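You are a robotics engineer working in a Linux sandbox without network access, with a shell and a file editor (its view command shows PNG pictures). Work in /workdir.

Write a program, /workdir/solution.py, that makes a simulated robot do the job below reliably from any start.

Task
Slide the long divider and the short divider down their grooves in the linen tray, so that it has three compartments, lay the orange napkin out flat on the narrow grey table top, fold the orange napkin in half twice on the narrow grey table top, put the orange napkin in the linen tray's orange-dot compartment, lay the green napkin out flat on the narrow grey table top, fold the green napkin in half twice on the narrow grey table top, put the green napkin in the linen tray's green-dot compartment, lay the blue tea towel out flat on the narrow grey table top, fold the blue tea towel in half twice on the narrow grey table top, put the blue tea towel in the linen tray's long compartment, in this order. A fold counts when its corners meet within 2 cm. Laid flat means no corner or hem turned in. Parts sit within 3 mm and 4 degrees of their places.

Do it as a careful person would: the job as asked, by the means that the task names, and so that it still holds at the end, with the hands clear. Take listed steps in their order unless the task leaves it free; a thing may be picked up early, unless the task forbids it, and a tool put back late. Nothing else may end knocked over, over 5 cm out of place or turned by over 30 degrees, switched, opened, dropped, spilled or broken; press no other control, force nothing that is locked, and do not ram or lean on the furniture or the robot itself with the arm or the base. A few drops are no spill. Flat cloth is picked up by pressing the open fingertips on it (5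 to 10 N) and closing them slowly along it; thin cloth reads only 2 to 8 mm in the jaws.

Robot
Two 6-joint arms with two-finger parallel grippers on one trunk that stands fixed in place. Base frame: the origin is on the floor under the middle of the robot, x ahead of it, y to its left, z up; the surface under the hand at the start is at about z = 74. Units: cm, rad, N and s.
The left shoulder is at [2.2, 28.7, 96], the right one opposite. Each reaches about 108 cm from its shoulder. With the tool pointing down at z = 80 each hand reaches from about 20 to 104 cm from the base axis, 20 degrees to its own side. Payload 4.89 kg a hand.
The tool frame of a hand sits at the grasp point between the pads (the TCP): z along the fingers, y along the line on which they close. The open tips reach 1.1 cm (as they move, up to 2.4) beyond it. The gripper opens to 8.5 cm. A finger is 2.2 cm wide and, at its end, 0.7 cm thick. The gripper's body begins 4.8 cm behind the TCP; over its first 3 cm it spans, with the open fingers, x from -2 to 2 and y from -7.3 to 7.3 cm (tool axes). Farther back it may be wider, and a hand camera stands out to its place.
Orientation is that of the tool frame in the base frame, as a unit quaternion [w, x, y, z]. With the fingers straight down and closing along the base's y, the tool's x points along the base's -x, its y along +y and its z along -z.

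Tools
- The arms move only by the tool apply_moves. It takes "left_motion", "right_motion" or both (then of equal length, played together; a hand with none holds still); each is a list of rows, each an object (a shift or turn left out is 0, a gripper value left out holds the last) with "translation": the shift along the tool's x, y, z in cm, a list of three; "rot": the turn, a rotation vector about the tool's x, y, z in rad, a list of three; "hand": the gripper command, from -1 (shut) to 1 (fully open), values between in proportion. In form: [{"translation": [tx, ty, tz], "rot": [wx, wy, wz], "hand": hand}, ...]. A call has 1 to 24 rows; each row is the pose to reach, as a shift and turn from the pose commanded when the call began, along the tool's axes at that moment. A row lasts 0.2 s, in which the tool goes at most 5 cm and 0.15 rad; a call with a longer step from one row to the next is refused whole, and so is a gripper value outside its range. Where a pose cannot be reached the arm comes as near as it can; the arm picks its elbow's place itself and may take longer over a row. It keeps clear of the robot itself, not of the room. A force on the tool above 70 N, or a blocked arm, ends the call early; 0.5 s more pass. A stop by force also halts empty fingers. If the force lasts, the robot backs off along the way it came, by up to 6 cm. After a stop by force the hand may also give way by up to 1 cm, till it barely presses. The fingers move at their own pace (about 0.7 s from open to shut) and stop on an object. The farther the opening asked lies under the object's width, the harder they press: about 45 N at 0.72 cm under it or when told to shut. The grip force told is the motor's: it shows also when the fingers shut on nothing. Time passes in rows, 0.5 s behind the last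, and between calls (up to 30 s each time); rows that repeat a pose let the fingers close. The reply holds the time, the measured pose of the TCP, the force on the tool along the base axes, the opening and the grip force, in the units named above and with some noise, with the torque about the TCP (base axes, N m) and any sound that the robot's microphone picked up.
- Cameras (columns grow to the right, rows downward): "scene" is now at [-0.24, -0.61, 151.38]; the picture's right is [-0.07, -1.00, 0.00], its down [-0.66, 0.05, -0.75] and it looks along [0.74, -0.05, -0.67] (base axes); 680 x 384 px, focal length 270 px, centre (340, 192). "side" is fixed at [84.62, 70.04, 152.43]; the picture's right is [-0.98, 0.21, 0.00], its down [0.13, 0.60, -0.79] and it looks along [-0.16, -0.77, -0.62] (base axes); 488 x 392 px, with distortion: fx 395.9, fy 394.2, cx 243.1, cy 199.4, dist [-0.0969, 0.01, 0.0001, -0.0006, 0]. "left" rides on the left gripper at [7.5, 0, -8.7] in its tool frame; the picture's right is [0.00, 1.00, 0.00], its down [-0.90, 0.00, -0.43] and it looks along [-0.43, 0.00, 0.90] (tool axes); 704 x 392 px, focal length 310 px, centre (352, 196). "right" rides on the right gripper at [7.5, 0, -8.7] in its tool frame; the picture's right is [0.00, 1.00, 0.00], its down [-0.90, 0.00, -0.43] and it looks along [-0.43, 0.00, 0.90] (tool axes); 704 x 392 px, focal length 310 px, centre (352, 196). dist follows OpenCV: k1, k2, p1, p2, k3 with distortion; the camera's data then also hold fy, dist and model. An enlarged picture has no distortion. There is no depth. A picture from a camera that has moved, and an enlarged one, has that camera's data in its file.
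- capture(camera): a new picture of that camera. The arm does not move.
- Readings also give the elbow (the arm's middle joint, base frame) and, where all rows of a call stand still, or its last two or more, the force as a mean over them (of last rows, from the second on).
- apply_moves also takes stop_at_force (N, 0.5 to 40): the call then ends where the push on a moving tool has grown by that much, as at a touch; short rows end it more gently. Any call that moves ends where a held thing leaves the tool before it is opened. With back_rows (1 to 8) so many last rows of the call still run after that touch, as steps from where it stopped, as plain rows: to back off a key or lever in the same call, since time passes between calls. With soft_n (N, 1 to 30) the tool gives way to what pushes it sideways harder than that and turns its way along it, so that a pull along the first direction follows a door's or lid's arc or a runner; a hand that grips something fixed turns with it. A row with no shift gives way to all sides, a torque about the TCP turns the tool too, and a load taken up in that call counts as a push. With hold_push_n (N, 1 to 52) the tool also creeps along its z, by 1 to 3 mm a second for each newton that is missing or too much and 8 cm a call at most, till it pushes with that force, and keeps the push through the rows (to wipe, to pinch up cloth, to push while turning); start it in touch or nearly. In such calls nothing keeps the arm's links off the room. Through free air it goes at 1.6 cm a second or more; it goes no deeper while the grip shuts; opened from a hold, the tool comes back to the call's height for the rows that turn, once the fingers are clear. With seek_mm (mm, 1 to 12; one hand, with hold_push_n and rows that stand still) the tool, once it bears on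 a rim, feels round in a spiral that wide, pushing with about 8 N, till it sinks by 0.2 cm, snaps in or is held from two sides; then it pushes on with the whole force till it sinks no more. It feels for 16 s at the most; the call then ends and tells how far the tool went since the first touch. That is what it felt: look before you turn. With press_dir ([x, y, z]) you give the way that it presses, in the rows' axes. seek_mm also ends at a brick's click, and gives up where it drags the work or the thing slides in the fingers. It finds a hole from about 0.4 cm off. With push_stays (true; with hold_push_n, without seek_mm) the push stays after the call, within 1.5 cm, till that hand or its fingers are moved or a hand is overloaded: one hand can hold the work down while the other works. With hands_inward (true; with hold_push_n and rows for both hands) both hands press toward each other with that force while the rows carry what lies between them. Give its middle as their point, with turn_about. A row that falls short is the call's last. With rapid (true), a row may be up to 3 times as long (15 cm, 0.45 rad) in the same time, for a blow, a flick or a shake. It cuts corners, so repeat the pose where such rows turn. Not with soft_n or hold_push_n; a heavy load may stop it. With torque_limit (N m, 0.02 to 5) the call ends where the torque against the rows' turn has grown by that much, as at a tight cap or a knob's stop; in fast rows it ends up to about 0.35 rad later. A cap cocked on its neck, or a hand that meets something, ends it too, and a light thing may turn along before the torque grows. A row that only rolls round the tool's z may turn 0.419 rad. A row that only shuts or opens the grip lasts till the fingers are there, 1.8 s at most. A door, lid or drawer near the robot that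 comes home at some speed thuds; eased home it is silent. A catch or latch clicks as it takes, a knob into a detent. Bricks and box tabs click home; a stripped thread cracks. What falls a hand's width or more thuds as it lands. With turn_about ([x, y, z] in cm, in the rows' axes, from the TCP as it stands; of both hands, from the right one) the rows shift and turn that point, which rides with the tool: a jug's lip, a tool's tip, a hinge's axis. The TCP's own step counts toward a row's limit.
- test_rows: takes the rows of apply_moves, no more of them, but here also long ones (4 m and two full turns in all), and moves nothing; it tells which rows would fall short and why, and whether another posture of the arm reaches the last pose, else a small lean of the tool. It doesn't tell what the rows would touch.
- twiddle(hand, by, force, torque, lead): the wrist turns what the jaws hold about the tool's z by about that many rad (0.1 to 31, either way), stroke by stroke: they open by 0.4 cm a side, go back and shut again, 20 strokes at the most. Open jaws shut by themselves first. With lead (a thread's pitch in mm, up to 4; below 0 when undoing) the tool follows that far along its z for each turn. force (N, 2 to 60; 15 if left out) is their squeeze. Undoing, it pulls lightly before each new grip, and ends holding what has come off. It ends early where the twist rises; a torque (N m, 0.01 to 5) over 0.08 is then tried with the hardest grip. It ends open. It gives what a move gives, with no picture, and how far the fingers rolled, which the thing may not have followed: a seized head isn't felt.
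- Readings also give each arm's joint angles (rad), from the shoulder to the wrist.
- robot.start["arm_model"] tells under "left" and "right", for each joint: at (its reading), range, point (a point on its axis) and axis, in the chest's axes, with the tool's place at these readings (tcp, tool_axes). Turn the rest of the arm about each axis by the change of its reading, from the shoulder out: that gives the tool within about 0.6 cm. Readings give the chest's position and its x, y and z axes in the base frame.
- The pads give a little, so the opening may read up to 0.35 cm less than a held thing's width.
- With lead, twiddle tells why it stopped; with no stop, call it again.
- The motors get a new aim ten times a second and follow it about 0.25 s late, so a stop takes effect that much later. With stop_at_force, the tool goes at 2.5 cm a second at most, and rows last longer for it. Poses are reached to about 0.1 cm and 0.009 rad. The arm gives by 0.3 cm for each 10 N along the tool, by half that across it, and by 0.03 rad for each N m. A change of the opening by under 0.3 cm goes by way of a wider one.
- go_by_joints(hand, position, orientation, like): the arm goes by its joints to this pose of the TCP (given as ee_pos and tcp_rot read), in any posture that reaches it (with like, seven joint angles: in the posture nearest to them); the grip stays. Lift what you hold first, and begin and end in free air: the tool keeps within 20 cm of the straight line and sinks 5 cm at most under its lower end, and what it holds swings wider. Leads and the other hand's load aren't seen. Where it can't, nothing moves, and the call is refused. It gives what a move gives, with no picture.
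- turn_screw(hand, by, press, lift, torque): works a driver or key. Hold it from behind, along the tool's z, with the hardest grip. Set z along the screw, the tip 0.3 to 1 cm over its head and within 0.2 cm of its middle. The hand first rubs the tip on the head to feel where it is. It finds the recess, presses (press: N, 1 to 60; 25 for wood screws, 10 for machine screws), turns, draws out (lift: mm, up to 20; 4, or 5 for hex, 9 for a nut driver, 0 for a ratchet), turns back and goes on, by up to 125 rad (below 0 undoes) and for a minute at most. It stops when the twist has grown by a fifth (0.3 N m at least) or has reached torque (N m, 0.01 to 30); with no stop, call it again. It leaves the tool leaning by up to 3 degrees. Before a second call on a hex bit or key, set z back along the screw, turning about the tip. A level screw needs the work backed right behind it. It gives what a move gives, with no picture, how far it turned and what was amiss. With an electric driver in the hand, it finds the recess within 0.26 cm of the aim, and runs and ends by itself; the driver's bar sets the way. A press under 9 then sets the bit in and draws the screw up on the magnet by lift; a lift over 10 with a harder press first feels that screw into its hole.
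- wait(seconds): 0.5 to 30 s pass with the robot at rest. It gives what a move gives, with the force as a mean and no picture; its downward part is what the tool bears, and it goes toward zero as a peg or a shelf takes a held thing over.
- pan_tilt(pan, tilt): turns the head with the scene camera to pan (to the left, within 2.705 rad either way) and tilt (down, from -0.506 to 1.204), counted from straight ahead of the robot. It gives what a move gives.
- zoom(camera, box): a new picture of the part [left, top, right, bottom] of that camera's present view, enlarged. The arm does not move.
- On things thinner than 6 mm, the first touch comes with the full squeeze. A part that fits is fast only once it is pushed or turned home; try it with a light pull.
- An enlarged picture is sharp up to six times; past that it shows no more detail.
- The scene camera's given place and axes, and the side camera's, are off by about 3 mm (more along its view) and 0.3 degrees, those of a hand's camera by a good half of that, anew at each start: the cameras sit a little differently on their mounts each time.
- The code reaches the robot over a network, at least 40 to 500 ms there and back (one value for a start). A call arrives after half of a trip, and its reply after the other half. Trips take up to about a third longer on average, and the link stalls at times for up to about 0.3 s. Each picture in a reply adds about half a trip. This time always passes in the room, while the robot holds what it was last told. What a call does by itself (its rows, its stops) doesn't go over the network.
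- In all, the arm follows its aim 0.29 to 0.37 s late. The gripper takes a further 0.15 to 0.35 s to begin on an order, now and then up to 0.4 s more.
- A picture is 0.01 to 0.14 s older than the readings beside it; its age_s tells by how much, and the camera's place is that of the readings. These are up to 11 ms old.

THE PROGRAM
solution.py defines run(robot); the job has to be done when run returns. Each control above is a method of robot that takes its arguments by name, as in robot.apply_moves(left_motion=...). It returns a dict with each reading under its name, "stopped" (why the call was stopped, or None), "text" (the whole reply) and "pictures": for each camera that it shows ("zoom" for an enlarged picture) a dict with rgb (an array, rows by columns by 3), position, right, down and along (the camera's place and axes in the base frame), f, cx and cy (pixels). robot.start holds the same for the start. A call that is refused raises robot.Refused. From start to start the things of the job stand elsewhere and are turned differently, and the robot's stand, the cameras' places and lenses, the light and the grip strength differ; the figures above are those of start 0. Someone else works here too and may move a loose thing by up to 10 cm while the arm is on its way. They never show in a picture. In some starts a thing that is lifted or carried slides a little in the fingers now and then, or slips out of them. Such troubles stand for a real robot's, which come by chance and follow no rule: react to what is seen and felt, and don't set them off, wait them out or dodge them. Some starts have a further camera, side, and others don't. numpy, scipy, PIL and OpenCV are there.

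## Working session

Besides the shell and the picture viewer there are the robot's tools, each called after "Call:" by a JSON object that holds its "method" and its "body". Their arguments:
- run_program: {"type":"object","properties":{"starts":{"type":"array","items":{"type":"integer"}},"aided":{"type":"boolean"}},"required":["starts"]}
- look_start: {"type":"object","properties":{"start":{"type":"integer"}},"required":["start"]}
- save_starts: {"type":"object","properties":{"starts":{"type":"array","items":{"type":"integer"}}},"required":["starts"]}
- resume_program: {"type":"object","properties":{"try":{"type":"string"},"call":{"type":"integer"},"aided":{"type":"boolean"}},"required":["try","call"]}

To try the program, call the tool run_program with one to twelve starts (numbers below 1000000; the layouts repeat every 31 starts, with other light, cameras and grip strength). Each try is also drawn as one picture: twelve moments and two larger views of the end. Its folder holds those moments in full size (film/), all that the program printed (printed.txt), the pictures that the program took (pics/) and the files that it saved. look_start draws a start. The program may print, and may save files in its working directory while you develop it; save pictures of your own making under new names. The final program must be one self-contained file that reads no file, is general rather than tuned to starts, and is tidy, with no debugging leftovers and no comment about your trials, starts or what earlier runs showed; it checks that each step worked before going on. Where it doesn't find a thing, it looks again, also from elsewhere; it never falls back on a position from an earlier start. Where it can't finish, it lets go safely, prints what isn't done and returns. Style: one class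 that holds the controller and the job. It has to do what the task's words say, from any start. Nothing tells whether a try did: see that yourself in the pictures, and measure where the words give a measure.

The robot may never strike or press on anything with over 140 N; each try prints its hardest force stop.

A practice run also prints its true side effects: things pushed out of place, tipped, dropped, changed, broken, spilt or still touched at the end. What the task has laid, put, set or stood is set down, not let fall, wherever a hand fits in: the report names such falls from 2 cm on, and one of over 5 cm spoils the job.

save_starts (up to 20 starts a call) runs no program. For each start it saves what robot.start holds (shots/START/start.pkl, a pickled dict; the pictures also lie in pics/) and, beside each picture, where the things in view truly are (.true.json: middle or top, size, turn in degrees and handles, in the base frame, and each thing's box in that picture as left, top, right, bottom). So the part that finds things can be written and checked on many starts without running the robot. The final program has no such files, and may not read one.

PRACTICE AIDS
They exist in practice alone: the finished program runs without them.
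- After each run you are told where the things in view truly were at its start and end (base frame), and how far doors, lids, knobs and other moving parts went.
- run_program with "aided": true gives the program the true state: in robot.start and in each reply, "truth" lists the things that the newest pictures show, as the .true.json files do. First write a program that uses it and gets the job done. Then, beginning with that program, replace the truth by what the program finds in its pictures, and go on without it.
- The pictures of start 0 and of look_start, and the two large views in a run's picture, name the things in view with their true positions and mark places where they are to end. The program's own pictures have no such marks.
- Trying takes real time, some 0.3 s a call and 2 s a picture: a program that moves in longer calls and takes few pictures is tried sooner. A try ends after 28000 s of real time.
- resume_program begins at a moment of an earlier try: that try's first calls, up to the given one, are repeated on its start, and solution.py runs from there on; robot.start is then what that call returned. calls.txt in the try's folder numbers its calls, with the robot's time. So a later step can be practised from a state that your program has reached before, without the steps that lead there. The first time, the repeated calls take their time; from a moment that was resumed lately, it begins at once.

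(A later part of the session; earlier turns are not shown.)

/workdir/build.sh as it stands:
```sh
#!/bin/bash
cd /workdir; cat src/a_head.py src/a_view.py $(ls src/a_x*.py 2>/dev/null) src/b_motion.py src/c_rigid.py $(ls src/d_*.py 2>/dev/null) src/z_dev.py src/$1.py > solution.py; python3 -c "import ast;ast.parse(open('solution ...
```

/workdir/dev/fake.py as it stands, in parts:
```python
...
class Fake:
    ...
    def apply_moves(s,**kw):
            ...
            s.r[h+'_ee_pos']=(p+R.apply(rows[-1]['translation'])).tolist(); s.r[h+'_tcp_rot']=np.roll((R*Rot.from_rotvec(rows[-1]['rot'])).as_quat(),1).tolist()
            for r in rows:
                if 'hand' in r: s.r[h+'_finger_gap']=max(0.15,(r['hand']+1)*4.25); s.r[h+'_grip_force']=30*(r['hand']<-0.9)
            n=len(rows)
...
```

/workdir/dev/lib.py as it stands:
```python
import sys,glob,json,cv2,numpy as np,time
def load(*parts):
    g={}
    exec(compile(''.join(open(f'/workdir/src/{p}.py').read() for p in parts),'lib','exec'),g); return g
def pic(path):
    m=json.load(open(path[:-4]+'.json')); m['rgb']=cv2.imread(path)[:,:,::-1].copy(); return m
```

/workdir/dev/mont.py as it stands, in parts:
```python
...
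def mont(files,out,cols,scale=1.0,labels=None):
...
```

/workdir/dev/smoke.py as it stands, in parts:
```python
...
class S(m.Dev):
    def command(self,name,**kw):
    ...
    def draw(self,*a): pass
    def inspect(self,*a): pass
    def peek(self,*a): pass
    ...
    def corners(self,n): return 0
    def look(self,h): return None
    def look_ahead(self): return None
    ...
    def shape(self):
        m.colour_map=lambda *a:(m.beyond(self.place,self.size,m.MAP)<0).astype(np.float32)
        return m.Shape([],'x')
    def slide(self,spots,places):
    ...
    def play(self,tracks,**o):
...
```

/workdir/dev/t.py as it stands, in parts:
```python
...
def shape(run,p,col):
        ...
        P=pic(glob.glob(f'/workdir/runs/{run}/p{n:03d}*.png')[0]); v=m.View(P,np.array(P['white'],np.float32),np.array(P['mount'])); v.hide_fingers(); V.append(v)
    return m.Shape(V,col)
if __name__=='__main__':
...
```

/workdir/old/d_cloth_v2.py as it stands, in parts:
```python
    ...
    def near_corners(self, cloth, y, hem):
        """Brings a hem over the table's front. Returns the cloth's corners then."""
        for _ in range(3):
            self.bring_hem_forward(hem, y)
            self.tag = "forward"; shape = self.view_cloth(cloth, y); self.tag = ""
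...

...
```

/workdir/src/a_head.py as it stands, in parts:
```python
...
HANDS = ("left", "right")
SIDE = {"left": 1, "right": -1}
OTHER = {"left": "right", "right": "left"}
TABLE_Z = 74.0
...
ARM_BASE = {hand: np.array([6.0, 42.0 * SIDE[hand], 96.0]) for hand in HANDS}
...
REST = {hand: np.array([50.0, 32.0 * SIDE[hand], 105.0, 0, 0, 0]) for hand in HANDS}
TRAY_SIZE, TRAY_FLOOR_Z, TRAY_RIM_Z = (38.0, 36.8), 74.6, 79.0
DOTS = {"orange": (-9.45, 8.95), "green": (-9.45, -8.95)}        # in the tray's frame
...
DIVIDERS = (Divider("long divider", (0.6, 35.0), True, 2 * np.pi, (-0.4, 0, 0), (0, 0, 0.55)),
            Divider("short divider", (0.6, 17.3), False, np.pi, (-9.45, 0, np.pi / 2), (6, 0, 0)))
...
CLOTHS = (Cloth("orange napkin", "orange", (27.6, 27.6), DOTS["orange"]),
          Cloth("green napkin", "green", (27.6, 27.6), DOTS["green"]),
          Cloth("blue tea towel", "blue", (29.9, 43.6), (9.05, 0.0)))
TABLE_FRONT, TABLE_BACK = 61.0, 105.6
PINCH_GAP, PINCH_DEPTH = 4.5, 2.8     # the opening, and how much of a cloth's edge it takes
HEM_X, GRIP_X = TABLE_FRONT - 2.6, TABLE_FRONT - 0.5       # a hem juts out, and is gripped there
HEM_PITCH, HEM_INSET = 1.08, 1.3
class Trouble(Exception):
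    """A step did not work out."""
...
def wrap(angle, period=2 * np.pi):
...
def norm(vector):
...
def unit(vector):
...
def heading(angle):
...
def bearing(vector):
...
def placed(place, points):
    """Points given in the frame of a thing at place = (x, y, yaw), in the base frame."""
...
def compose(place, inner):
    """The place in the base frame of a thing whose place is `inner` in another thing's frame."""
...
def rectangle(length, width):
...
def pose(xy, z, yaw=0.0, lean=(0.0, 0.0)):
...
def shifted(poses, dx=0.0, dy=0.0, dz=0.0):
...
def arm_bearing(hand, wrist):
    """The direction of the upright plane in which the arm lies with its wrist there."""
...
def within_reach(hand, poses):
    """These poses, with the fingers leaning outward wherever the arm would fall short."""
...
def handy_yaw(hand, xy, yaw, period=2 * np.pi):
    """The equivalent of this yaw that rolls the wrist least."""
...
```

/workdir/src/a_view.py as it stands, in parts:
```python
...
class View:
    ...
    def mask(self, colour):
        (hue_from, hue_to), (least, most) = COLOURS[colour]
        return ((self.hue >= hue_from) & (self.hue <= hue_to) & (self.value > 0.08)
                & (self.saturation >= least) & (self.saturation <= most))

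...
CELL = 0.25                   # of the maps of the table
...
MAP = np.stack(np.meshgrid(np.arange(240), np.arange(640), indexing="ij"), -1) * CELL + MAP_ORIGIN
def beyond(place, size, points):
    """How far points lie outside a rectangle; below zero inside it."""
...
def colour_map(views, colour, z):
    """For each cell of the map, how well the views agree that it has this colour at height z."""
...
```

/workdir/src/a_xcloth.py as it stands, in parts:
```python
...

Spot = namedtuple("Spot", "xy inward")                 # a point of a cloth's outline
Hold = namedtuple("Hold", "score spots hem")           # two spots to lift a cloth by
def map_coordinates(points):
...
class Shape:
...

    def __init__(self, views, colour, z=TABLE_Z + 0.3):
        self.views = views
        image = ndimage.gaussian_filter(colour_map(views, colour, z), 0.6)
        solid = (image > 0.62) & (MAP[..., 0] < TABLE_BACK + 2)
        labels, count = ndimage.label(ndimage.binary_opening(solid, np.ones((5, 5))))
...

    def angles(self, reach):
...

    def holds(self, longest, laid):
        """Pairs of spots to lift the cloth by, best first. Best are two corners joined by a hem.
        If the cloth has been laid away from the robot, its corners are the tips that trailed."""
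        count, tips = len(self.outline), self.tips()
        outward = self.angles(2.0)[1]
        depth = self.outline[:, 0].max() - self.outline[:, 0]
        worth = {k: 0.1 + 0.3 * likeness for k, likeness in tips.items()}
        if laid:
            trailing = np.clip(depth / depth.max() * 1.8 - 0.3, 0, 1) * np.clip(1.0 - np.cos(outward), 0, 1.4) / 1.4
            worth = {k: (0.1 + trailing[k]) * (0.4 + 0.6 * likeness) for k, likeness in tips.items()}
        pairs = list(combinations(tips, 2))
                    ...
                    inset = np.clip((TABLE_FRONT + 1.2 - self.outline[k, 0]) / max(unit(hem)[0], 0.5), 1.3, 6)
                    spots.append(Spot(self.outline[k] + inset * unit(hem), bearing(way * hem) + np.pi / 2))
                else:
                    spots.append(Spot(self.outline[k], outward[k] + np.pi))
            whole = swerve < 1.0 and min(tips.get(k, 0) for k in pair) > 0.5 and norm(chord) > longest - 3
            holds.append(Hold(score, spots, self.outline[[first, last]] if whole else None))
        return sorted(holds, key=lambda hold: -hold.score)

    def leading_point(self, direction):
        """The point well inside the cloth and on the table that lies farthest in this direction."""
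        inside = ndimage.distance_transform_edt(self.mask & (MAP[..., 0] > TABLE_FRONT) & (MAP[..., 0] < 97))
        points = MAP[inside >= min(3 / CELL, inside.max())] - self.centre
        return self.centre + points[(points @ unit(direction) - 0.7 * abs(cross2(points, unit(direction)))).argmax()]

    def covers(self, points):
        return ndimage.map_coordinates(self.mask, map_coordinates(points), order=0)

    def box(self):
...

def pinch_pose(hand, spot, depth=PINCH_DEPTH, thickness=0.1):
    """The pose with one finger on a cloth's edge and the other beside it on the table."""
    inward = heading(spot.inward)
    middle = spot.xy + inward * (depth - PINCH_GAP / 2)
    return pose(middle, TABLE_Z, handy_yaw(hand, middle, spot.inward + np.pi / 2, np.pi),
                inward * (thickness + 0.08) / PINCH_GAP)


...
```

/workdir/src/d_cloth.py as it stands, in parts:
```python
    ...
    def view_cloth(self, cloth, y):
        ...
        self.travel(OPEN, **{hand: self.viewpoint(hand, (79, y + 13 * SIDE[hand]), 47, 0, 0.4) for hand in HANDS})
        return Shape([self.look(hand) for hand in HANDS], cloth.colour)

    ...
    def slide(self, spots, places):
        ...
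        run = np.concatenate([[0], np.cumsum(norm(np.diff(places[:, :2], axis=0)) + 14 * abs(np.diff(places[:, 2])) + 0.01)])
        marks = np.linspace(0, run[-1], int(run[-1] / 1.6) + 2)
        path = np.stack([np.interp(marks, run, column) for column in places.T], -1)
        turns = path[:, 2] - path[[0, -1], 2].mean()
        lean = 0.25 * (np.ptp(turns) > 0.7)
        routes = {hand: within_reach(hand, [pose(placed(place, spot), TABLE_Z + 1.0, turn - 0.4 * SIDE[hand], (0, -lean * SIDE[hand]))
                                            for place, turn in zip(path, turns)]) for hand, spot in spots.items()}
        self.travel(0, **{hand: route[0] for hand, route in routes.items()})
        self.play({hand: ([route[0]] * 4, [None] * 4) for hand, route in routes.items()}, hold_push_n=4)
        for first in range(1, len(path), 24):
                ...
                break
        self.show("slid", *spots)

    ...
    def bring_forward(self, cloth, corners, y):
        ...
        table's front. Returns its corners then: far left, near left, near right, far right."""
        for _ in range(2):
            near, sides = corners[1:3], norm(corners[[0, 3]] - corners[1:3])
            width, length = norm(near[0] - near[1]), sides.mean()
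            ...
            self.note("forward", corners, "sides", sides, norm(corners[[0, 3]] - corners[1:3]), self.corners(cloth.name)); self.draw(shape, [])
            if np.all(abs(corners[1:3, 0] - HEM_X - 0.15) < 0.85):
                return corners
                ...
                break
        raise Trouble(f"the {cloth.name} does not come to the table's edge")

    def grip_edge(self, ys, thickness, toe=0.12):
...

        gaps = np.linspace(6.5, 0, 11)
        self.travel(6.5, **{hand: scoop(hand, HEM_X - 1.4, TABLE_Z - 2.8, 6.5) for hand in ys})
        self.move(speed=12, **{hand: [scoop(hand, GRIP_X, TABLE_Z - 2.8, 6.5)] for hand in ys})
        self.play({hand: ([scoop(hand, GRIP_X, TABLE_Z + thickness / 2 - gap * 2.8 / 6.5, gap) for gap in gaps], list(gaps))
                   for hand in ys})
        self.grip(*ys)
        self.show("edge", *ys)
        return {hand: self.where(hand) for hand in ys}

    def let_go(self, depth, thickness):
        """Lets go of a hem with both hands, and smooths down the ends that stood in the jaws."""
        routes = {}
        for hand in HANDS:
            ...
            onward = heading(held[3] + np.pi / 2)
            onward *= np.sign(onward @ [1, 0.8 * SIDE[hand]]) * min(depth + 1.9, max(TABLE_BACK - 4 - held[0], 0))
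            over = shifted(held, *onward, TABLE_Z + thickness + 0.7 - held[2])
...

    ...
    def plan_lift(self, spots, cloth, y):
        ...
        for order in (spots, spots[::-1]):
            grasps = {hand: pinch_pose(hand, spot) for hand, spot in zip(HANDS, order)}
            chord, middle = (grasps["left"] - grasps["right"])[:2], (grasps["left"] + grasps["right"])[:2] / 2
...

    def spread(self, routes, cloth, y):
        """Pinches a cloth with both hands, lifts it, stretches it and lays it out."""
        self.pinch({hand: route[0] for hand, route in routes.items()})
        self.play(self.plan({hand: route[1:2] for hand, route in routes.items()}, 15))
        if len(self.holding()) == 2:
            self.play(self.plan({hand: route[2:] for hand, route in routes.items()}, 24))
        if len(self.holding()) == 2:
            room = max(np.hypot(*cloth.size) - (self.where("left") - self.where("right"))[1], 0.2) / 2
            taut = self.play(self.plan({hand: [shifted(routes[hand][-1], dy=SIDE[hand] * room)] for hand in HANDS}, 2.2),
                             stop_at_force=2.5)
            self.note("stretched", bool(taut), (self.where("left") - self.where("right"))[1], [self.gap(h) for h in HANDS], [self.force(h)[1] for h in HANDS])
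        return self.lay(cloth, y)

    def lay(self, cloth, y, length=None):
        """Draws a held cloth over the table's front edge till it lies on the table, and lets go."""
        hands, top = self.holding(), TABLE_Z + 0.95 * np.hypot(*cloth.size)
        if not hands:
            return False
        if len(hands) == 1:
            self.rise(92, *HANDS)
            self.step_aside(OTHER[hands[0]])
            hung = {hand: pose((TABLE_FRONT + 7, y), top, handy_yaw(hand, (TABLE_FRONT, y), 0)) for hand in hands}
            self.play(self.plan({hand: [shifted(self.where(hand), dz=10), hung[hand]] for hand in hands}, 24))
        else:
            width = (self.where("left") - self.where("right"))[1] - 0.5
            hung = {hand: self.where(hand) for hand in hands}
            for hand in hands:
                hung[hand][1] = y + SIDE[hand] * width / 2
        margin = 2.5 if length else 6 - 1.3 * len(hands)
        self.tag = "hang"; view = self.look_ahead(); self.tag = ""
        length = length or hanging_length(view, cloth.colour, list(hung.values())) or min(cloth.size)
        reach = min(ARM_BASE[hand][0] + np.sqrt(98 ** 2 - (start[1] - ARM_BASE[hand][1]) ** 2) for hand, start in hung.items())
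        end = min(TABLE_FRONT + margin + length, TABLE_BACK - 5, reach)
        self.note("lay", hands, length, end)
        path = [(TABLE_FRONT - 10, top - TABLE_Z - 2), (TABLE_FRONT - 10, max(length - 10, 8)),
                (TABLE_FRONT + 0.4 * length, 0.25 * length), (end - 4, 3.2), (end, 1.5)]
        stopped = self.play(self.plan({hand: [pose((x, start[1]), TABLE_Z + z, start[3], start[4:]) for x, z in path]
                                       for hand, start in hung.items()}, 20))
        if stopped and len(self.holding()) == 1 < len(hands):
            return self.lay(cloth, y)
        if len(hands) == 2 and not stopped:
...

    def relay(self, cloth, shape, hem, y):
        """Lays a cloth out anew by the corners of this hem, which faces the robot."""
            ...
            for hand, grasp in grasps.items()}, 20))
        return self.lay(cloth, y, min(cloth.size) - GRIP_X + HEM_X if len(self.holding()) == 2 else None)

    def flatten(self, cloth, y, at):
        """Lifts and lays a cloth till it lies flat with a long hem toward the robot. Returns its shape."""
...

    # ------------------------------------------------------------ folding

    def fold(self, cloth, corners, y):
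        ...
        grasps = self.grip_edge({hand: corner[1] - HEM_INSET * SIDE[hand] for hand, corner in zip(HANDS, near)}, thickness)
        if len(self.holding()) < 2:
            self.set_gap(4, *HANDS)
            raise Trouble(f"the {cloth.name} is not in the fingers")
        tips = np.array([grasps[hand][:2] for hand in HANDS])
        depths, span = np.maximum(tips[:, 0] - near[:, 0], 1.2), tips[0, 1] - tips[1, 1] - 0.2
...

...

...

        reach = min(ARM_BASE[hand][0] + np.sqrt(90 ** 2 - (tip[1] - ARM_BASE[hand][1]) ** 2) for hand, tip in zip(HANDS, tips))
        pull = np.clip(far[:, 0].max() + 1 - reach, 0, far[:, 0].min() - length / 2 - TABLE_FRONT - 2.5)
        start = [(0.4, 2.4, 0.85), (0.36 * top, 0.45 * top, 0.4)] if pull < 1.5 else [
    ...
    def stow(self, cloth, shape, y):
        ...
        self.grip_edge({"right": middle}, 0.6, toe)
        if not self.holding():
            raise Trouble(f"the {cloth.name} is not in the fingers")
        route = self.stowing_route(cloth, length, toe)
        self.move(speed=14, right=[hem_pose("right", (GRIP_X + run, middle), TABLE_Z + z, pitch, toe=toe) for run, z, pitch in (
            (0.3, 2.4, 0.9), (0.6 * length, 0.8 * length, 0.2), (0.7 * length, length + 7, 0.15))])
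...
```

View /tmp/m.png

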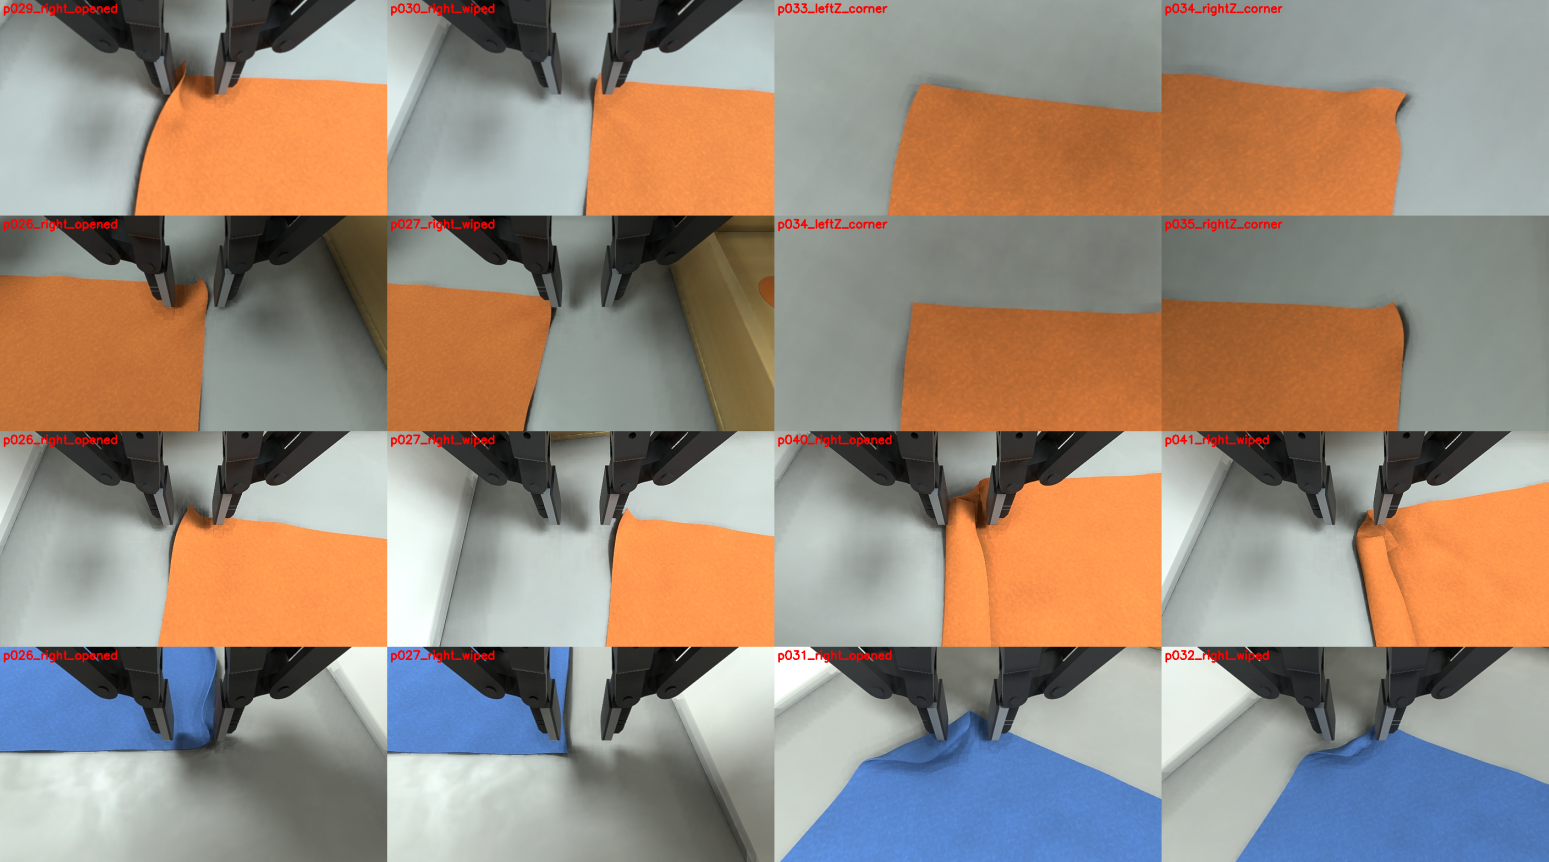

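View /tmp/m2.png

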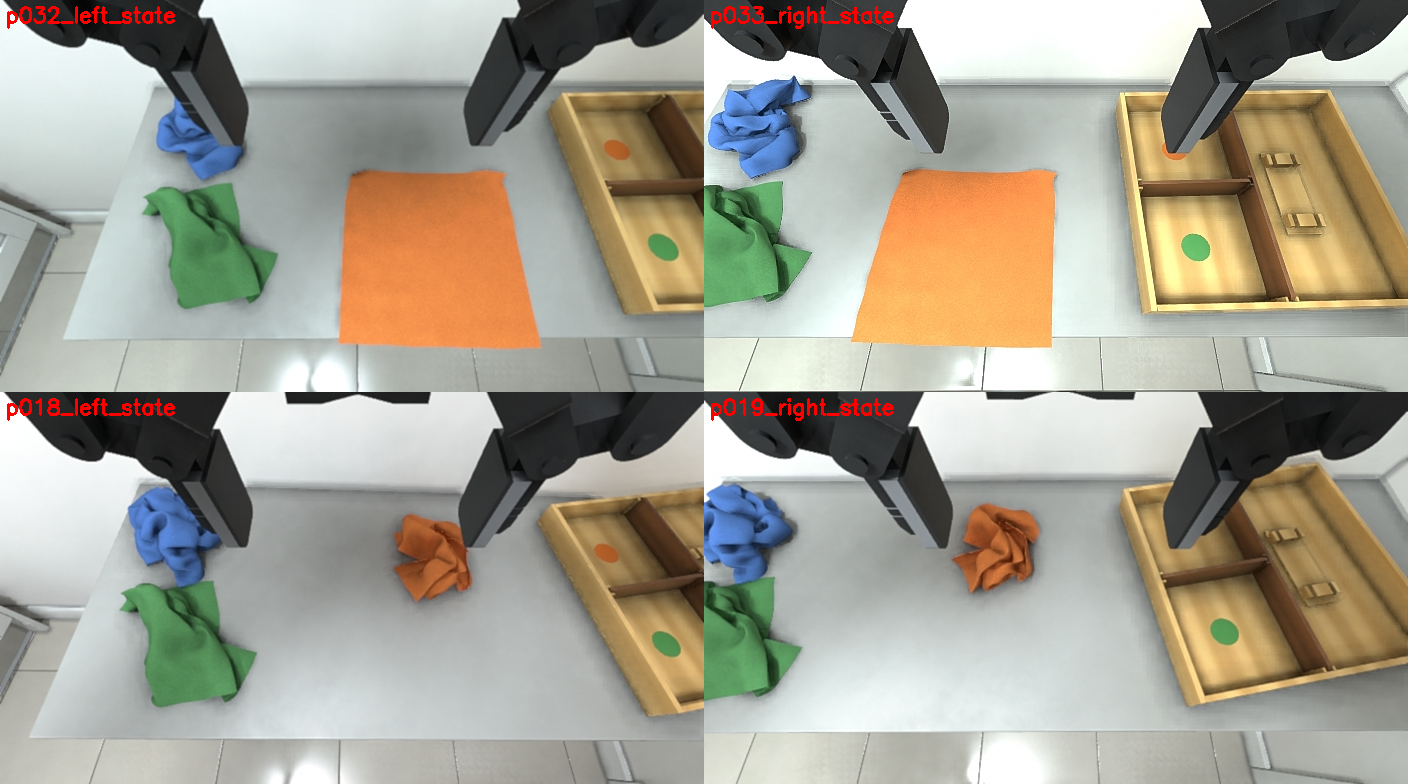

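```bash
cd /workdir; cp src/d_cloth.py old/d_cloth_v3.py; cp src/a_xcloth.py old/a_xcloth_v3.py; python3 - <<'EOF'
def sub(p,pairs):
    s=open(p).read()
    for a,b in pairs:
        assert s.count(a)==1,(p,a,s.count(a))
        s=s.replace(a,b)
    open(p,'w').write(s)
sub('src/a_head.py',[("TABLE_FRONT, TABLE_BACK = 61.0, 105.6","TABLE_FRONT, TABLE_BACK = 60.0, 106.5"),
("TABLE_FRONT - 2.6, TABLE_FRONT - 0.5","TABLE_FRONT - 2.5, TABLE_FRONT - 0.5")])
sub('src/a_view.py',[("""        return ((self.hue >= hue_from) & (self.hue <= hue_to) & (self.value > 0.08)
                & (self.saturation >= least) & (self.saturation <= most))""",
"""        if colour == "orange":                          # turns yellowish where it is overexposed
            hue_to = hue_to + 14 * ((self.value > 0.95) & (self.saturation > 0.53))
        return ((self.hue >= hue_from) & (self.hue <= hue_to) & (self.value > 0.08)
                & (self.saturation >= least) & (self.saturation <= most))""")])
sub('src/a_xcloth.py',[
('Spot = namedtuple("Spot", "xy inward")                 # a point of a cloth\'s outline','Spot = namedtuple("Spot", "xy inward on_hem")          # a point of a cloth\'s outline'),
("""    def __init__(self, views, colour, z=TABLE_Z + 0.3):
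        self.views = views
""","""    def __init__(self, views, colour, region, z=TABLE_Z + 0.3):
        self.views = views
        others = [colour_map(views, cloth.colour, z) > 0.62 for cloth in CLOTHS if cloth.colour != colour]
        crowded = ndimage.binary_opening(np.any(others, axis=0), np.ones((4, 4))) | ~region
        self.room = ndimage.distance_transform_edt(~crowded) * CELL
"""),
("(MAP[..., 0] < TABLE_BACK + 2)","region & (MAP[..., 0] < TABLE_BACK + 1)"),
("""    def holds(self, longest, laid):
        \"\"\"Pairs of spots to lift the cloth by, best first. Best are two corners joined by a hem.
        If the cloth has been laid away from the robot, its corners are the tips that trailed.\"\"\"
        count, tips = len(self.outline), self.tips()
        outward = self.angles(2.0)[1]
        depth = self.outline[:, 0].max() - self.outline[:, 0]
        worth = {k: 0.1 + 0.3 * likeness for k, likeness in tips.items()}
        if laid:
            trailing = np.clip(depth / depth.max() * 1.8 - 0.3, 0, 1) * np.clip(1.0 - np.cos(outward), 0, 1.4) / 1.4
""","""    def holds(self, size, way_laid):
        \"\"\"Pairs of spots to lift the cloth by, best first. Best are two corners joined by a hem.
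        If the cloth has been drawn out in some direction, its corners are the tips that trailed.\"\"\"
        count, tips, longest, laid = len(self.outline), self.tips(), max(size), way_laid is not None
        outward = self.angles(2.0)[1]
        worth = {k: 0.1 + 0.3 * likeness for k, likeness in tips.items()}
        if laid:
            depth = (self.outline @ heading(way_laid)).max() - self.outline @ heading(way_laid)
            trailing = np.clip(depth / depth.max() * 1.8 - 0.3, 0, 1) * np.clip(1.0 - np.cos(outward - way_laid), 0, 1.4) / 1.4
"""),
("spots.append(Spot(self.outline[k] + inset * unit(hem), bearing(way * hem) + np.pi / 2))","spots.append(Spot(self.outline[k] + inset * unit(hem), bearing(way * hem) + np.pi / 2, True))"),
("spots.append(Spot(self.outline[k], outward[k] + np.pi))","spots.append(Spot(self.outline[k], outward[k] + np.pi, False))"),
("""            whole = swerve < 1.0 and min(tips.get(k, 0) for k in pair) > 0.5 and norm(chord) > longest - 3
            holds.append(Hold(score, spots, self.outline[[first, last]] if whole else None))
""","""            square = min(tips.get(k, 0) for k in pair) * (swerve < 1.2)
            whole = square > 0.4 and norm(chord) > longest - 3
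            if square > 0.25 and abs(norm(chord) - np.array(size)).min() > 3:
                score -= 1.0                               # a hem that is too short has a fold at one end
            if min(self.room_at(spot.xy) for spot in spots) > 4:
                holds.append(Hold(score + whole, spots, self.outline[[first, last]] if whole else None))
"""),
("""    def covers(self, points):
        return ndimage.map_coordinates(self.mask, map_coordinates(points), order=0)
""","""    def room_at(self, point):
        \"\"\"How far a point is from the tray and from the other cloths.\"\"\"
        return ndimage.map_coordinates(self.room, map_coordinates([point]), order=0)[0]
"""),
("""def pinch_pose(hand, spot, depth=PINCH_DEPTH, thickness=0.1):
    \"\"\"The pose with one finger on a cloth's edge and the other beside it on the table.\"\"\"
    inward = heading(spot.inward)
    middle = spot.xy + inward * (depth - PINCH_GAP / 2)
    return pose(middle, TABLE_Z, handy_yaw(hand, middle, spot.inward + np.pi / 2, np.pi),
                inward * (thickness + 0.08) / PINCH_GAP)
""","""def pinch_pose(hand, spot):
    \"\"\"The pose with one finger on a hem and the other beside it, or else with both on the cloth.\"\"\"
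    inward = heading(spot.inward)
    depth, lean = (PINCH_DEPTH, 0.04) if spot.on_hem else (PINCH_GAP + 0.4, 0.0)
    middle = spot.xy + inward * (depth - PINCH_GAP / 2)
    return pose(middle, TABLE_Z, handy_yaw(hand, middle, spot.inward + np.pi / 2, np.pi), inward * lean)
"""),
])
s=open('src/d_cloth.py').read()
def between(s,a,b,new):
    i=s.index(a); j=s.index(b,i); return s[:i]+new+s[j:]
s=s.replace("return Shape([self.look(hand) for hand in HANDS], cloth.colour)","return Shape([self.look(hand) for hand in HANDS], cloth.colour, beyond(self.tray, TRAY_SIZE, MAP) > 0.8)")
s=between(s,"        marks = np.linspace(0, run[-1]","        path = np.stack","        marks = np.concatenate([np.zeros(3), np.linspace(0, run[-1], min(int(run[-1] / 1.4) + 3, 21))])\n")
s=between(s,"        self.play({hand: ([route[0]] * 4",'        self.show("slid"',"        self.play({hand: (route, [None] * len(route)) for hand, route in routes.items()}, hold_push_n=4)\n")
s=s.replace("pose(placed(place, spot), TABLE_Z + 1.0, turn","pose(placed(place, spot), TABLE_Z + 0.8, turn")
s=s.replace("        for _ in range(2):\n            near, sides","        for _ in range(3):\n            near, sides")
s=between(s,"            if np.all(abs(corners[1:3, 0] - HEM_X - 0.15)","        raise Trouble(f\"the {cloth.name} does not come to","            if np.all(abs(corners[1:3, 0] - HEM_X) < 0.85):\n                return corners\n")
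s=s.replace("TABLE_Z - 2.8","TABLE_Z - 2.4").replace("gap * 2.8 / 6.5","gap * 2.4 / 6.5")
s=s.replace("""        self.grip(*ys)
        self.show("edge", *ys)
""","""        self.grip(*ys)
        self.show("edge", *ys); self.tag = "edge"; self.peek(0, 0, "right"); self.tag = ""
        if len(self.holding()) < len(ys):
            self.set_gap(6.5, *ys)
            self.move(speed=12, **{hand: [scoop(hand, HEM_X - 1.4, TABLE_Z - 2.4, 6.5)] for hand in ys})
            raise Trouble("the cloth's edge is not in the fingers")
""")
s=s.replace("max(TABLE_BACK - 4 - held[0], 0)","max(TABLE_BACK - 5 - held[0], 0)")
s=s.replace("{hand: pinch_pose(hand, spot) for","{hand: pinch_pose(hand, spot) for")
s=between(s,"    def spread(","    def relay(",'''    def spread(self, routes, cloth, y):
        """Pinches a cloth with both hands, lifts it, stretches it and lays it out. Returns the
        direction in which it was drawn, or None if it was not lifted."""
        self.pinch({hand: route[0] for hand, route in routes.items()})
        if len(self.holding()) == 2:
            self.play(self.plan({hand: route[1:2] for hand, route in routes.items()}, 15))
        if len(self.holding()) < 2:
            self.play(self.plan({hand: [shifted(route[0], dz=1)] for hand, route in routes.items()}, 15))
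            self.set_gap(PINCH_GAP, *HANDS)
            return None
        self.play(self.plan({hand: route[2:] for hand, route in routes.items()}, 24))
        if len(self.holding()) == 2:
            room = max(np.hypot(*cloth.size) - (self.where("left") - self.where("right"))[1], 0.2) / 2
            taut = self.play(self.plan({hand: [shifted(routes[hand][-1], dy=SIDE[hand] * room)] for hand in HANDS}, 2.2),
                             stop_at_force=2.5)
            self.note("stretched", bool(taut), (self.where("left") - self.where("right"))[1], [self.gap(h) for h in HANDS], [self.force(h)[1] for h in HANDS])
        return self.lay(cloth, y)

    def hanging_length(self, cloth):
        self.tag = "hang"; view = self.look_ahead(); self.tag = ""
        return hanging_length(view, cloth.colour, [self.where(hand) for hand in self.holding()]) or min(cloth.size)

    def lay(self, cloth, y, length=None):
        """Draws a cloth that hangs between the hands over the table's front edge till it lies on
        the table, and lets go. Returns the direction in which it was drawn, or None."""
        if len(self.holding()) < 2:
            return self.trail(cloth, y)
        hung = {hand: self.where(hand) for hand in HANDS}
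        half = (hung["left"][1] - hung["right"][1] - 0.5) / 2
        margin = 2.5 if length else 3.6
        length = length or self.hanging_length(cloth)
        reach = min(ARM_BASE[hand][0] + np.sqrt(98 ** 2 - (y + SIDE[hand] * half - ARM_BASE[hand][1]) ** 2) for hand in HANDS)
        end = min(TABLE_FRONT + margin + length, TABLE_BACK - 6, reach)
        self.note("lay", length, end)
        path = [(TABLE_FRONT - 9, hung["left"][2] - TABLE_Z - 2), (TABLE_FRONT - 9, max(length - 10, 8)),
                (TABLE_FRONT + 0.4 * length, 0.25 * length), (end - 4, 3.2), (end, 1.5)]
        if self.play(self.plan({hand: [pose((x, y + SIDE[hand] * half), TABLE_Z + z, start[3], start[4:]) for x, z in path]
                                for hand, start in hung.items()}, 20)):
            return self.trail(cloth, y)
        self.let_go(2.3, 0.15)
        return 0.0

    def trail(self, cloth, y):
        """Lays down a cloth that hangs from one hand, drawing it out across the table."""
        if not self.holding():
            return None
        hand = self.holding()[0]
        way, top = SIDE[hand] * 1.05, 0.95 * np.hypot(*cloth.size)
        self.set_gap(PINCH_GAP, OTHER[hand])
        yaw = handy_yaw(hand, (TABLE_FRONT, y), 0)
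        now = self.where(hand)
        self.play(self.plan({hand: [shifted(now, dx=max(TABLE_FRONT + 7 - now[0], 0), dz=max(TABLE_Z + top - now[2], 0))],
                             OTHER[hand]: [shifted(self.where(OTHER[hand]), dy=-10 * SIDE[hand], dz=10)]}, 24))
        self.step_aside(OTHER[hand])
        self.play(self.plan({hand: [pose((TABLE_FRONT + 8, y), TABLE_Z + top, yaw)]}, 24))
        if not self.holding():
            return None
        length = self.hanging_length(cloth)
        self.note("trail", hand, length)
        start = np.array([TABLE_FRONT + 8, y - 0.47 * length * np.sin(way)])
        path = [(-2, top), (-2, min(length + 2, top)), (length / 2, 0.45 * length), (length - 2, 3.2), (length + 2, 1.5)]
        self.play(self.plan({hand: [pose(start + run * heading(way), TABLE_Z + z, yaw) for run, z in path]}, 20))
        self.set_gap(5, hand)
        return way

''')
s=s.replace("min(cloth.size) - GRIP_X + HEM_X if len(self.holding()) == 2 else None)","min(cloth.size) - GRIP_X + HEM_X)")
s=between(s,"    def flatten(","    # ------------------------------------------------------------ folding",'''    def lift_anew(self, cloth, shape, way, y, firmly):
        """Lifts a cloth by the best hold in reach and lays it out. Returns the direction, or None."""
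        holds = shape.holds(cloth.size, way)
        place, size = shape.box()
        if shape.area > 0.8 * np.prod(cloth.size) and size[0] > size[1] + 6:
            holds = [hold for hold in holds if abs(unit(hold.spots[0].xy - hold.spots[1].xy)[0]) > 0.9]
        self.draw(shape, holds)
        for hold in holds:
            if (hold.hem is not None and abs(wrap(bearing(hold.hem[0] - hold.hem[1]) - np.pi / 2)) < 0.7
                    and hold.hem[:, 0].min() > HEM_X):
                self.note("clean", hold.score, hold.hem)
                return self.relay(cloth, shape, hold.hem, y)
            routes = self.plan_lift([spot._replace(on_hem=spot.on_hem and not firmly) for spot in hold.spots], cloth, y)
            if routes:
                self.note("hold", hold.score, holds[0].score, [spot.xy for spot in hold.spots], [spot.on_hem for spot in hold.spots])
                return self.spread(routes, cloth, y)
        return self.lift_by(cloth, shape.leading_point((0.01, 0), 4), y)

    def lift_by(self, cloth, point, y):
        """Lifts a cloth with one hand and lays it out."""
        hand = "left" if point[1] > y else "right"
        self.note("grab", hand, point)
        self.step_aside(OTHER[hand])
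        self.pinch({hand: within_reach(hand, pose(point, TABLE_Z, arm_bearing(hand, point)))})
        return self.trail(cloth, y)

    def draw_in(self, cloth, shape):
        """Slides a cloth that hangs over the table's front on to the table."""
        hand = "left" if shape.centre[1] > -5 else "right"
        shift = min(TABLE_FRONT + 7 - shape.outline[:, 0].min(), TABLE_BACK - 2 - shape.outline[:, 0].max())
        start = shape.leading_point((1, 0))
        self.note("draw in", hand, shift)
        self.step_aside(OTHER[hand])
        self.slide({hand: (0, 0)}, [(*start, 0), (start[0] + shift, start[1], 0)])

    def flatten(self, cloth, y, at):
        """Lifts and lays a cloth till it lies flat with a long hem toward the robot. Returns its shape."""
        way, missed, areas, drawn_in = None, False, [], False
        for attempt in range(16):
            self.tag = "state"; shape = self.view_cloth(cloth, at); self.tag = ""
            at, size = shape.centre[1], shape.box()[1]
            self.note("STATE", attempt, shape.area, size, shape.corner_gaps(), self.corners(cloth.name))
            if shape.is_flat(cloth.size) and size[1] > max(cloth.size) - 2:
                return shape
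            self.budget()
            drawn_in = not drawn_in and shape.outline[:, 0].min() < TABLE_FRONT - 0.7 and shape.outline[:, 0].max() < TABLE_BACK - 6
            if drawn_in:
                self.draw(shape, []); self.last_drawn = None
                self.draw_in(cloth, shape)
                continue
            areas.append(shape.area / np.prod(cloth.size))
            try:
                if len(areas) > 3 and max(areas[-2:]) < min(1.05 * areas[-3], 0.85):
                    self.draw(shape, [])
                    laid, areas = self.lift_by(cloth, shape.leading_point(-heading(way or 0.0), 2.2), y), []
                else:
                    laid = self.lift_anew(cloth, shape, way, y, missed)
            except Trouble as trouble:
                self.note("TROUBLE", trouble)
                laid = None
            missed = laid is None
            if not missed:
                way, at = laid, y
        raise Trouble(f"the {cloth.name} does not come flat")

''')
s=s.replace("self.lift_by(cloth, shape.leading_point((0.01, 0), 4), y)","self.lift_by(cloth, shape.leading_point((1, 0), 99), y)")
s=between(s,"        if len(self.holding()) < 2:\n            self.set_gap(4, *HANDS)","        tips = np.array([grasps","")
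s=between(s,"        if not self.holding():\n            raise Trouble(f\"the {cloth.name} is not in the fingers\")","        route = self.stowing_route(cloth, length, toe)\n        self.move(speed=14","")
s=s.replace("TABLE_FRONT - 2.5)","TABLE_FRONT - 3)")
open('src/d_cloth.py','w').write(s)
sub('src/a_xcloth.py',[("def leading_point(self, direction):","def leading_point(self, direction, margin=3.0):"),("min(3 / CELL, inside.max())","min(margin / CELL, inside.max())")])
EOF
cat > src/e17.py <<'EOF'
ORDER=[0,1,2,5,4,8,9,13,16,24,10,11]
def run(robot):
    b=Dev(robot); b.limit=1350
    n=ORDER.index(b.layout) if b.layout in ORDER else 0
    cloth=CLOTHS[[0,2,0,2,1,2,0,2,1,1,2,0][n]]
    b.note('variant',cloth.name)
    try:
        views=b.survey()
        b.move(left=[REST['left']])
        b.measure_tray(views[1])
        for d in DIVIDERS:
            b.fit_divider(d,views,np.zeros(4))
            views=[b.look_at('right',(75,-20),45,0,0.25)]
        home=b.carry_stand(b.locate_stand(views),compose(b.tray,(8,0,0)),TRAY_FLOOR_Z)
        views=b.survey()
        edge=placed(b.tray,rectangle(*TRAY_SIZE))[:,1].max()
        sh={c.colour:Shape(views,c.colour,beyond(b.tray,TRAY_SIZE,MAP)>0.8) for c in CLOTHS}
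        gy=sh['green'].outline[:,1]
        if cloth.colour!='orange':
            b.move_heap('right',sh['orange'],placed(b.tray,DOTS['orange']),TRAY_FLOOR_Z)
        if cloth.colour=='blue':
            b.step_aside('left')
            b.move_heap('right',sh['green'],placed(b.tray,DOTS['green']),TRAY_FLOOR_Z)
        if cloth.colour!='blue' or n>4:
            b.move_heap('left',sh['blue'],(95,gy.max()-6)); at=gy.max()-6
        if cloth.colour!='blue' or n<=4: at=sh[cloth.colour].centre[1]
        left={'orange':gy.min(),'green':gy.max()-15,'blue':gy.max()+4}[cloth.colour]
        y=(edge+left)/2
        b.note('area',edge,left,y)
        b.command('pan_tilt',pan=float(np.arctan2(y,68)),tilt=0.72)
        b.robot.start['pictures']['scene']=b.command('capture',camera='scene')['pictures']['scene']
        shape=b.flatten(cloth,y,at)
        b.draw(shape,[]); b.inspect(shape); b.last_drawn=None
        shape=b.fold(cloth,shape.cloth_corners(),y)
        y=min(left-max(cloth.size)/2-4,0) if cloth.colour!='blue' else left-25
        shape=b.fold(cloth,np.roll(shape.cloth_corners(),1 if y<0 else -1,0),y)
        if cloth.colour=='blue':
            b.step_aside('left')
            b.carry_stand(compose(b.tray,(8,0,0)),home,TABLE_Z)
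        b.stow(cloth,shape,y)
    except Exception:
        b.note(traceback.format_exc())
EOF
./build.sh e17
sed -i "s/return m.Shape(\[\],'x')/return m.Shape([],'x',m.MAP[...,0]>0)/" dev/smoke.py
sed -i "s/m.colour_map=lambda \*a:(m.beyond(self.place,self.size,m.MAP)<0)/m.colour_map=lambda *a:((m.beyond(self.place,self.size,m.MAP)<0)\&(a[1]=='x'))/" dev/smoke.py
sed -i "s/    return m.Shape(V,col)/    t=P['truth']['linen tray']; return m.Shape(V,col,m.beyond(np.array([*t['centre'][:2],np.radians(t['yaw'])]),m.TRAY_SIZE,m.MAP)>0.8)/" /tmp/t.py; cp /tmp/t.py dev/t.py
sed -i "s/for r in rows:/for r in rows:/; s/s.r\[h+'_finger_gap'\]=max(0.15,/s.r[h+'_finger_gap']=max(0.15,/" dev/fake.py
python3 dev/smoke.py 0 24
```

```text
0 orange napkin edge -37.7 left 11.4 y -13.1 [ 81.7  -57.    -1.55]
   relay    t  32.2 clear 8.9 roll 1.57 stretch 79.5 [ 71.3 -13.2  -0. ] [27.6 27.6]
   fold1    t  66.4 clear 8.9 roll 1.57 stretch 79.5 [ 78.3 -13.1  -0. ] [13.8 27.6]
   fold2    t 101.0 clear 3.1 roll 1.40 stretch 79.6 [78.1 -6.3 -0. ] [13.8 13.8]
   stow     t 143.6 clear 11.1 roll 1.83 stretch 79.6 [64.4 -6.5 -0. ] [13.8 13.8]
0 blue tea towel edge -37.7 left 38.3 y 0.3 [ 81.7  -57.    -1.55]
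   relay    t  34.6 clear 11.1 roll 1.51 stretch 79.5 [72.5  0.3 -0. ] [29.9 43.6]
   fold1    t  69.0 clear 11.1 roll 1.51 stretch 79.5 [79.8  0.3 -0. ] [14.95 43.6 ]
   fold2    t 105.4 clear 6.8 roll 1.49 stretch 79.5 [90.2 13.4 -0. ] [21.8  14.95]
   stow     t 151.6 clear 11.1 roll 2.17 stretch 79.5 [68.4 13.3 -0. ] [21.8  14.95]
24 orange napkin edge -53.8 left 1.4 y -26.2 [ 80.9  -72.8   -1.57]
   relay    t  33.6 clear 9.2 roll 1.86 stretch 79.5 [ 71.3 -26.2  -0. ] [27.6 27.6]
   fold1    t  67.8 clear 8.9 roll 1.95 stretch 79.5 [ 78.3 -26.2  -0. ] [13.8 27.6]
   fold2    t 102.2 clear 3.2 roll 1.52 stretch 79.3 [ 78.2 -16.3  -0. ] [13.8 13.8]
   stow     t 146.0 clear 11.1 roll 2.01 stretch 79.5 [ 64.3 -16.5  -0. ] [13.8 13.8]
24 blue tea towel edge -53.8 left 28.3 y -12.7 [ 80.9  -72.8   -1.57]
   relay    t  36.2 clear 11.1 roll 1.74 stretch 79.5 [ 72.4 -12.7   0. ] [29.9 43.6]
   fold1    t  70.6 clear 11.1 roll 1.74 stretch 79.5 [ 79.8 -12.7  -0. ] [14.95 43.6 ]
   fold2    t 107.0 clear 6.7 roll 1.38 stretch 79.5 [90.2  3.4 -0. ] [21.8  14.95]
   stow     t 153.6 clear 11.1 roll 2.34 stretch 79.5 [68.4  3.3 -0. ] [21.8  14.95]
```

```bash
cd /workdir; cat > dev/smoke2.py <<'EOF'
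import sys; sys.path.insert(0,'/tmp')
from t import *
import re,traceback,json
files=[]
for run in sys.argv[1:]:
    log=open(f'/workdir/runs/{run}/log.txt').read()
    cloth=[c for c in m.CLOTHS if c.name in log.split('\n')[0]][0]
    y=float(re.search(r'area \S+ \S+ (\S+)',log).group(1)); way=None
    for p in re.findall(r' p(\d+) STATE',log)[:7]:
        p=int(p); sh=shape(run,p,cloth.colour)
        f=fake.Fake(0); b=m.Dev(f); b.corners=lambda n:0; b.tray=np.array([82,-60,0.]); notes=[]
        b.note=lambda *a:notes.append(a[0] if a[0] not in('hold',) else 'hold %.1f/%.1f'%a[1:3]); b.peek=lambda *a:None; b.np=p
        b.move(**{h:[b.viewpoint(h,(79,np.clip(y,-25,15)+13*m.SIDE[h]),47,0,0.4)] for h in m.HANDS})
        b.relay=lambda *a:0.0
        t=time.time()
        try:
            if sh.outline[:,0].min()<59.3: b.draw_in(cloth,sh)
            b.lift_anew(cloth,sh,way,y,False); b.view_cloth=None
            b.travel(m.OPEN, **{h: b.viewpoint(h, (79, np.clip(y,-25,15) + 13 * m.SIDE[h]), 47, 0, 0.4) for h in m.HANDS})
            b.lift_by(cloth,sh.leading_point((-1,0),2.2),y)
            b.travel(m.OPEN, **{h: b.viewpoint(h, (79, np.clip(y,-25,15) + 13 * m.SIDE[h]), 47, 0, 0.4) for h in m.HANDS})
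        except Exception: traceback.print_exc()
        n=f'{run}_{p}.png'; os.rename(f'top{p:03d}.png',n); files.append(n)
        print(run,p,round(sh.area),[n for n in notes if n not in('pinch','stretched','slid')],'%.1f'%(time.time()-t)); way=0.0
mont(files,'/tmp/m.png',6,0.55)
EOF
python3 dev/smoke2.py 026_start16 026_start24 026_start4 026_start2 026_start8 026_start1 026_start12 2>&1 | tail -70
```

```text
026_start16 19 240 ['hold 1.7/1.7', 'lay', 'grab', 'trail'] 0.2
026_start16 22 245 ['hold 3.2/3.2', 'lay', 'grab', 'trail'] 0.2
026_start16 25 356 ['hold 2.7/2.7', 'lay', 'grab', 'trail'] 0.2
026_start16 30 503 ['hold 4.6/4.6', 'lay', 'grab', 'trail'] 0.2
026_start16 35 494 ['hold 4.4/4.4', 'lay', 'grab', 'trail'] 0.2
026_start16 40 492 ['hold 4.1/4.1', 'lay', 'grab', 'trail'] 0.2
026_start16 45 482 ['hold 3.2/3.2', 'lay', 'grab', 'trail'] 0.2
026_start24 19 239 ['hold 1.7/1.7', 'lay', 'grab', 'trail'] 0.2
026_start24 22 282 ['hold 2.3/2.3', 'lay', 'grab', 'trail'] 0.2
026_start24 25 198 ['hold 2.4/2.4', 'lay', 'grab', 'trail'] 0.2
026_start24 30 354 ['hold 1.9/1.9', 'lay', 'grab', 'trail'] 0.2
026_start24 35 320 ['hold 3.0/3.0', 'lay', 'grab', 'trail'] 0.2
026_start24 38 365 ['hold 2.6/2.6', 'lay', 'grab', 'trail'] 0.2
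026_start24 43 638 ['clean', 'grab', 'trail'] 0.1
026_start4 19 238 ['hold 1.7/1.7', 'lay', 'grab', 'trail'] 0.2
026_start4 22 252 ['hold 1.9/1.9', 'lay', 'grab', 'trail'] 0.2
026_start4 27 551 ['hold 1.2/1.5', 'lay', 'grab', 'trail'] 0.2
026_start4 32 513 ['hold 3.3/3.3', 'lay', 'grab', 'trail'] 0.2
026_start4 37 655 ['hold 4.1/4.1', 'lay', 'grab', 'trail'] 0.2
026_start2 19 226 ['hold 1.2/1.2', 'lay', 'grab', 'trail'] 0.2
026_start2 22 289 ['draw in', 'hold 3.2/3.2', 'lay', 'grab', 'trail'] 0.2
026_start2 24 296 ['draw in', 'hold 2.5/2.6', 'lay', 'grab', 'trail'] 0.2
026_start2 29 734 ['clean', 'grab', 'trail'] 0.1
026_start2 33 740 ['clean', 'grab', 'trail'] 0.1
026_start8 19 230 ['grab', 'trail', 'grab', 'trail'] 0.3
026_start8 22 307 ['hold 2.3/2.3', 'lay', 'grab', 'trail'] 0.2
026_start8 27 981 ['hold 3.0/4.6', 'lay', 'grab', 'trail'] 0.2
026_start8 32 1246 ['clean', 'grab', 'trail'] 0.1
026_start8 36 1244 ['draw in', 'clean', 'grab', 'trail'] 0.1
026_start8 38 1239 ['clean', 'grab', 'trail'] 0.1
026_start8 42 1240 ['clean', 'grab', 'trail'] 0.1
026_start1 19 294 ['hold 0.9/1.0', 'lay', 'grab', 'trail'] 0.2
026_start1 24 682 ['hold 3.1/3.1', 'lay', 'grab', 'trail'] 0.2
026_start1 29 1230 ['hold 4.3/4.3', 'lay', 'grab', 'trail'] 0.2
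026_start1 34 1253 ['clean', 'grab', 'trail'] 0.1
026_start12 19 184 ['grab', 'trail', 'grab', 'trail'] 0.2
026_start12 21 184 ['grab', 'trail', 'grab', 'trail'] 0.2
026_start12 23 184 ['grab', 'trail', 'grab', 'trail'] 0.2
026_start12 25 184 ['grab', 'trail', 'grab', 'trail'] 0.2
026_start12 27 184 ['grab', 'trail', 'grab', 'trail'] 0.2
026_start12 29 185 ['grab', 'trail', 'grab', 'trail'] 0.2
```

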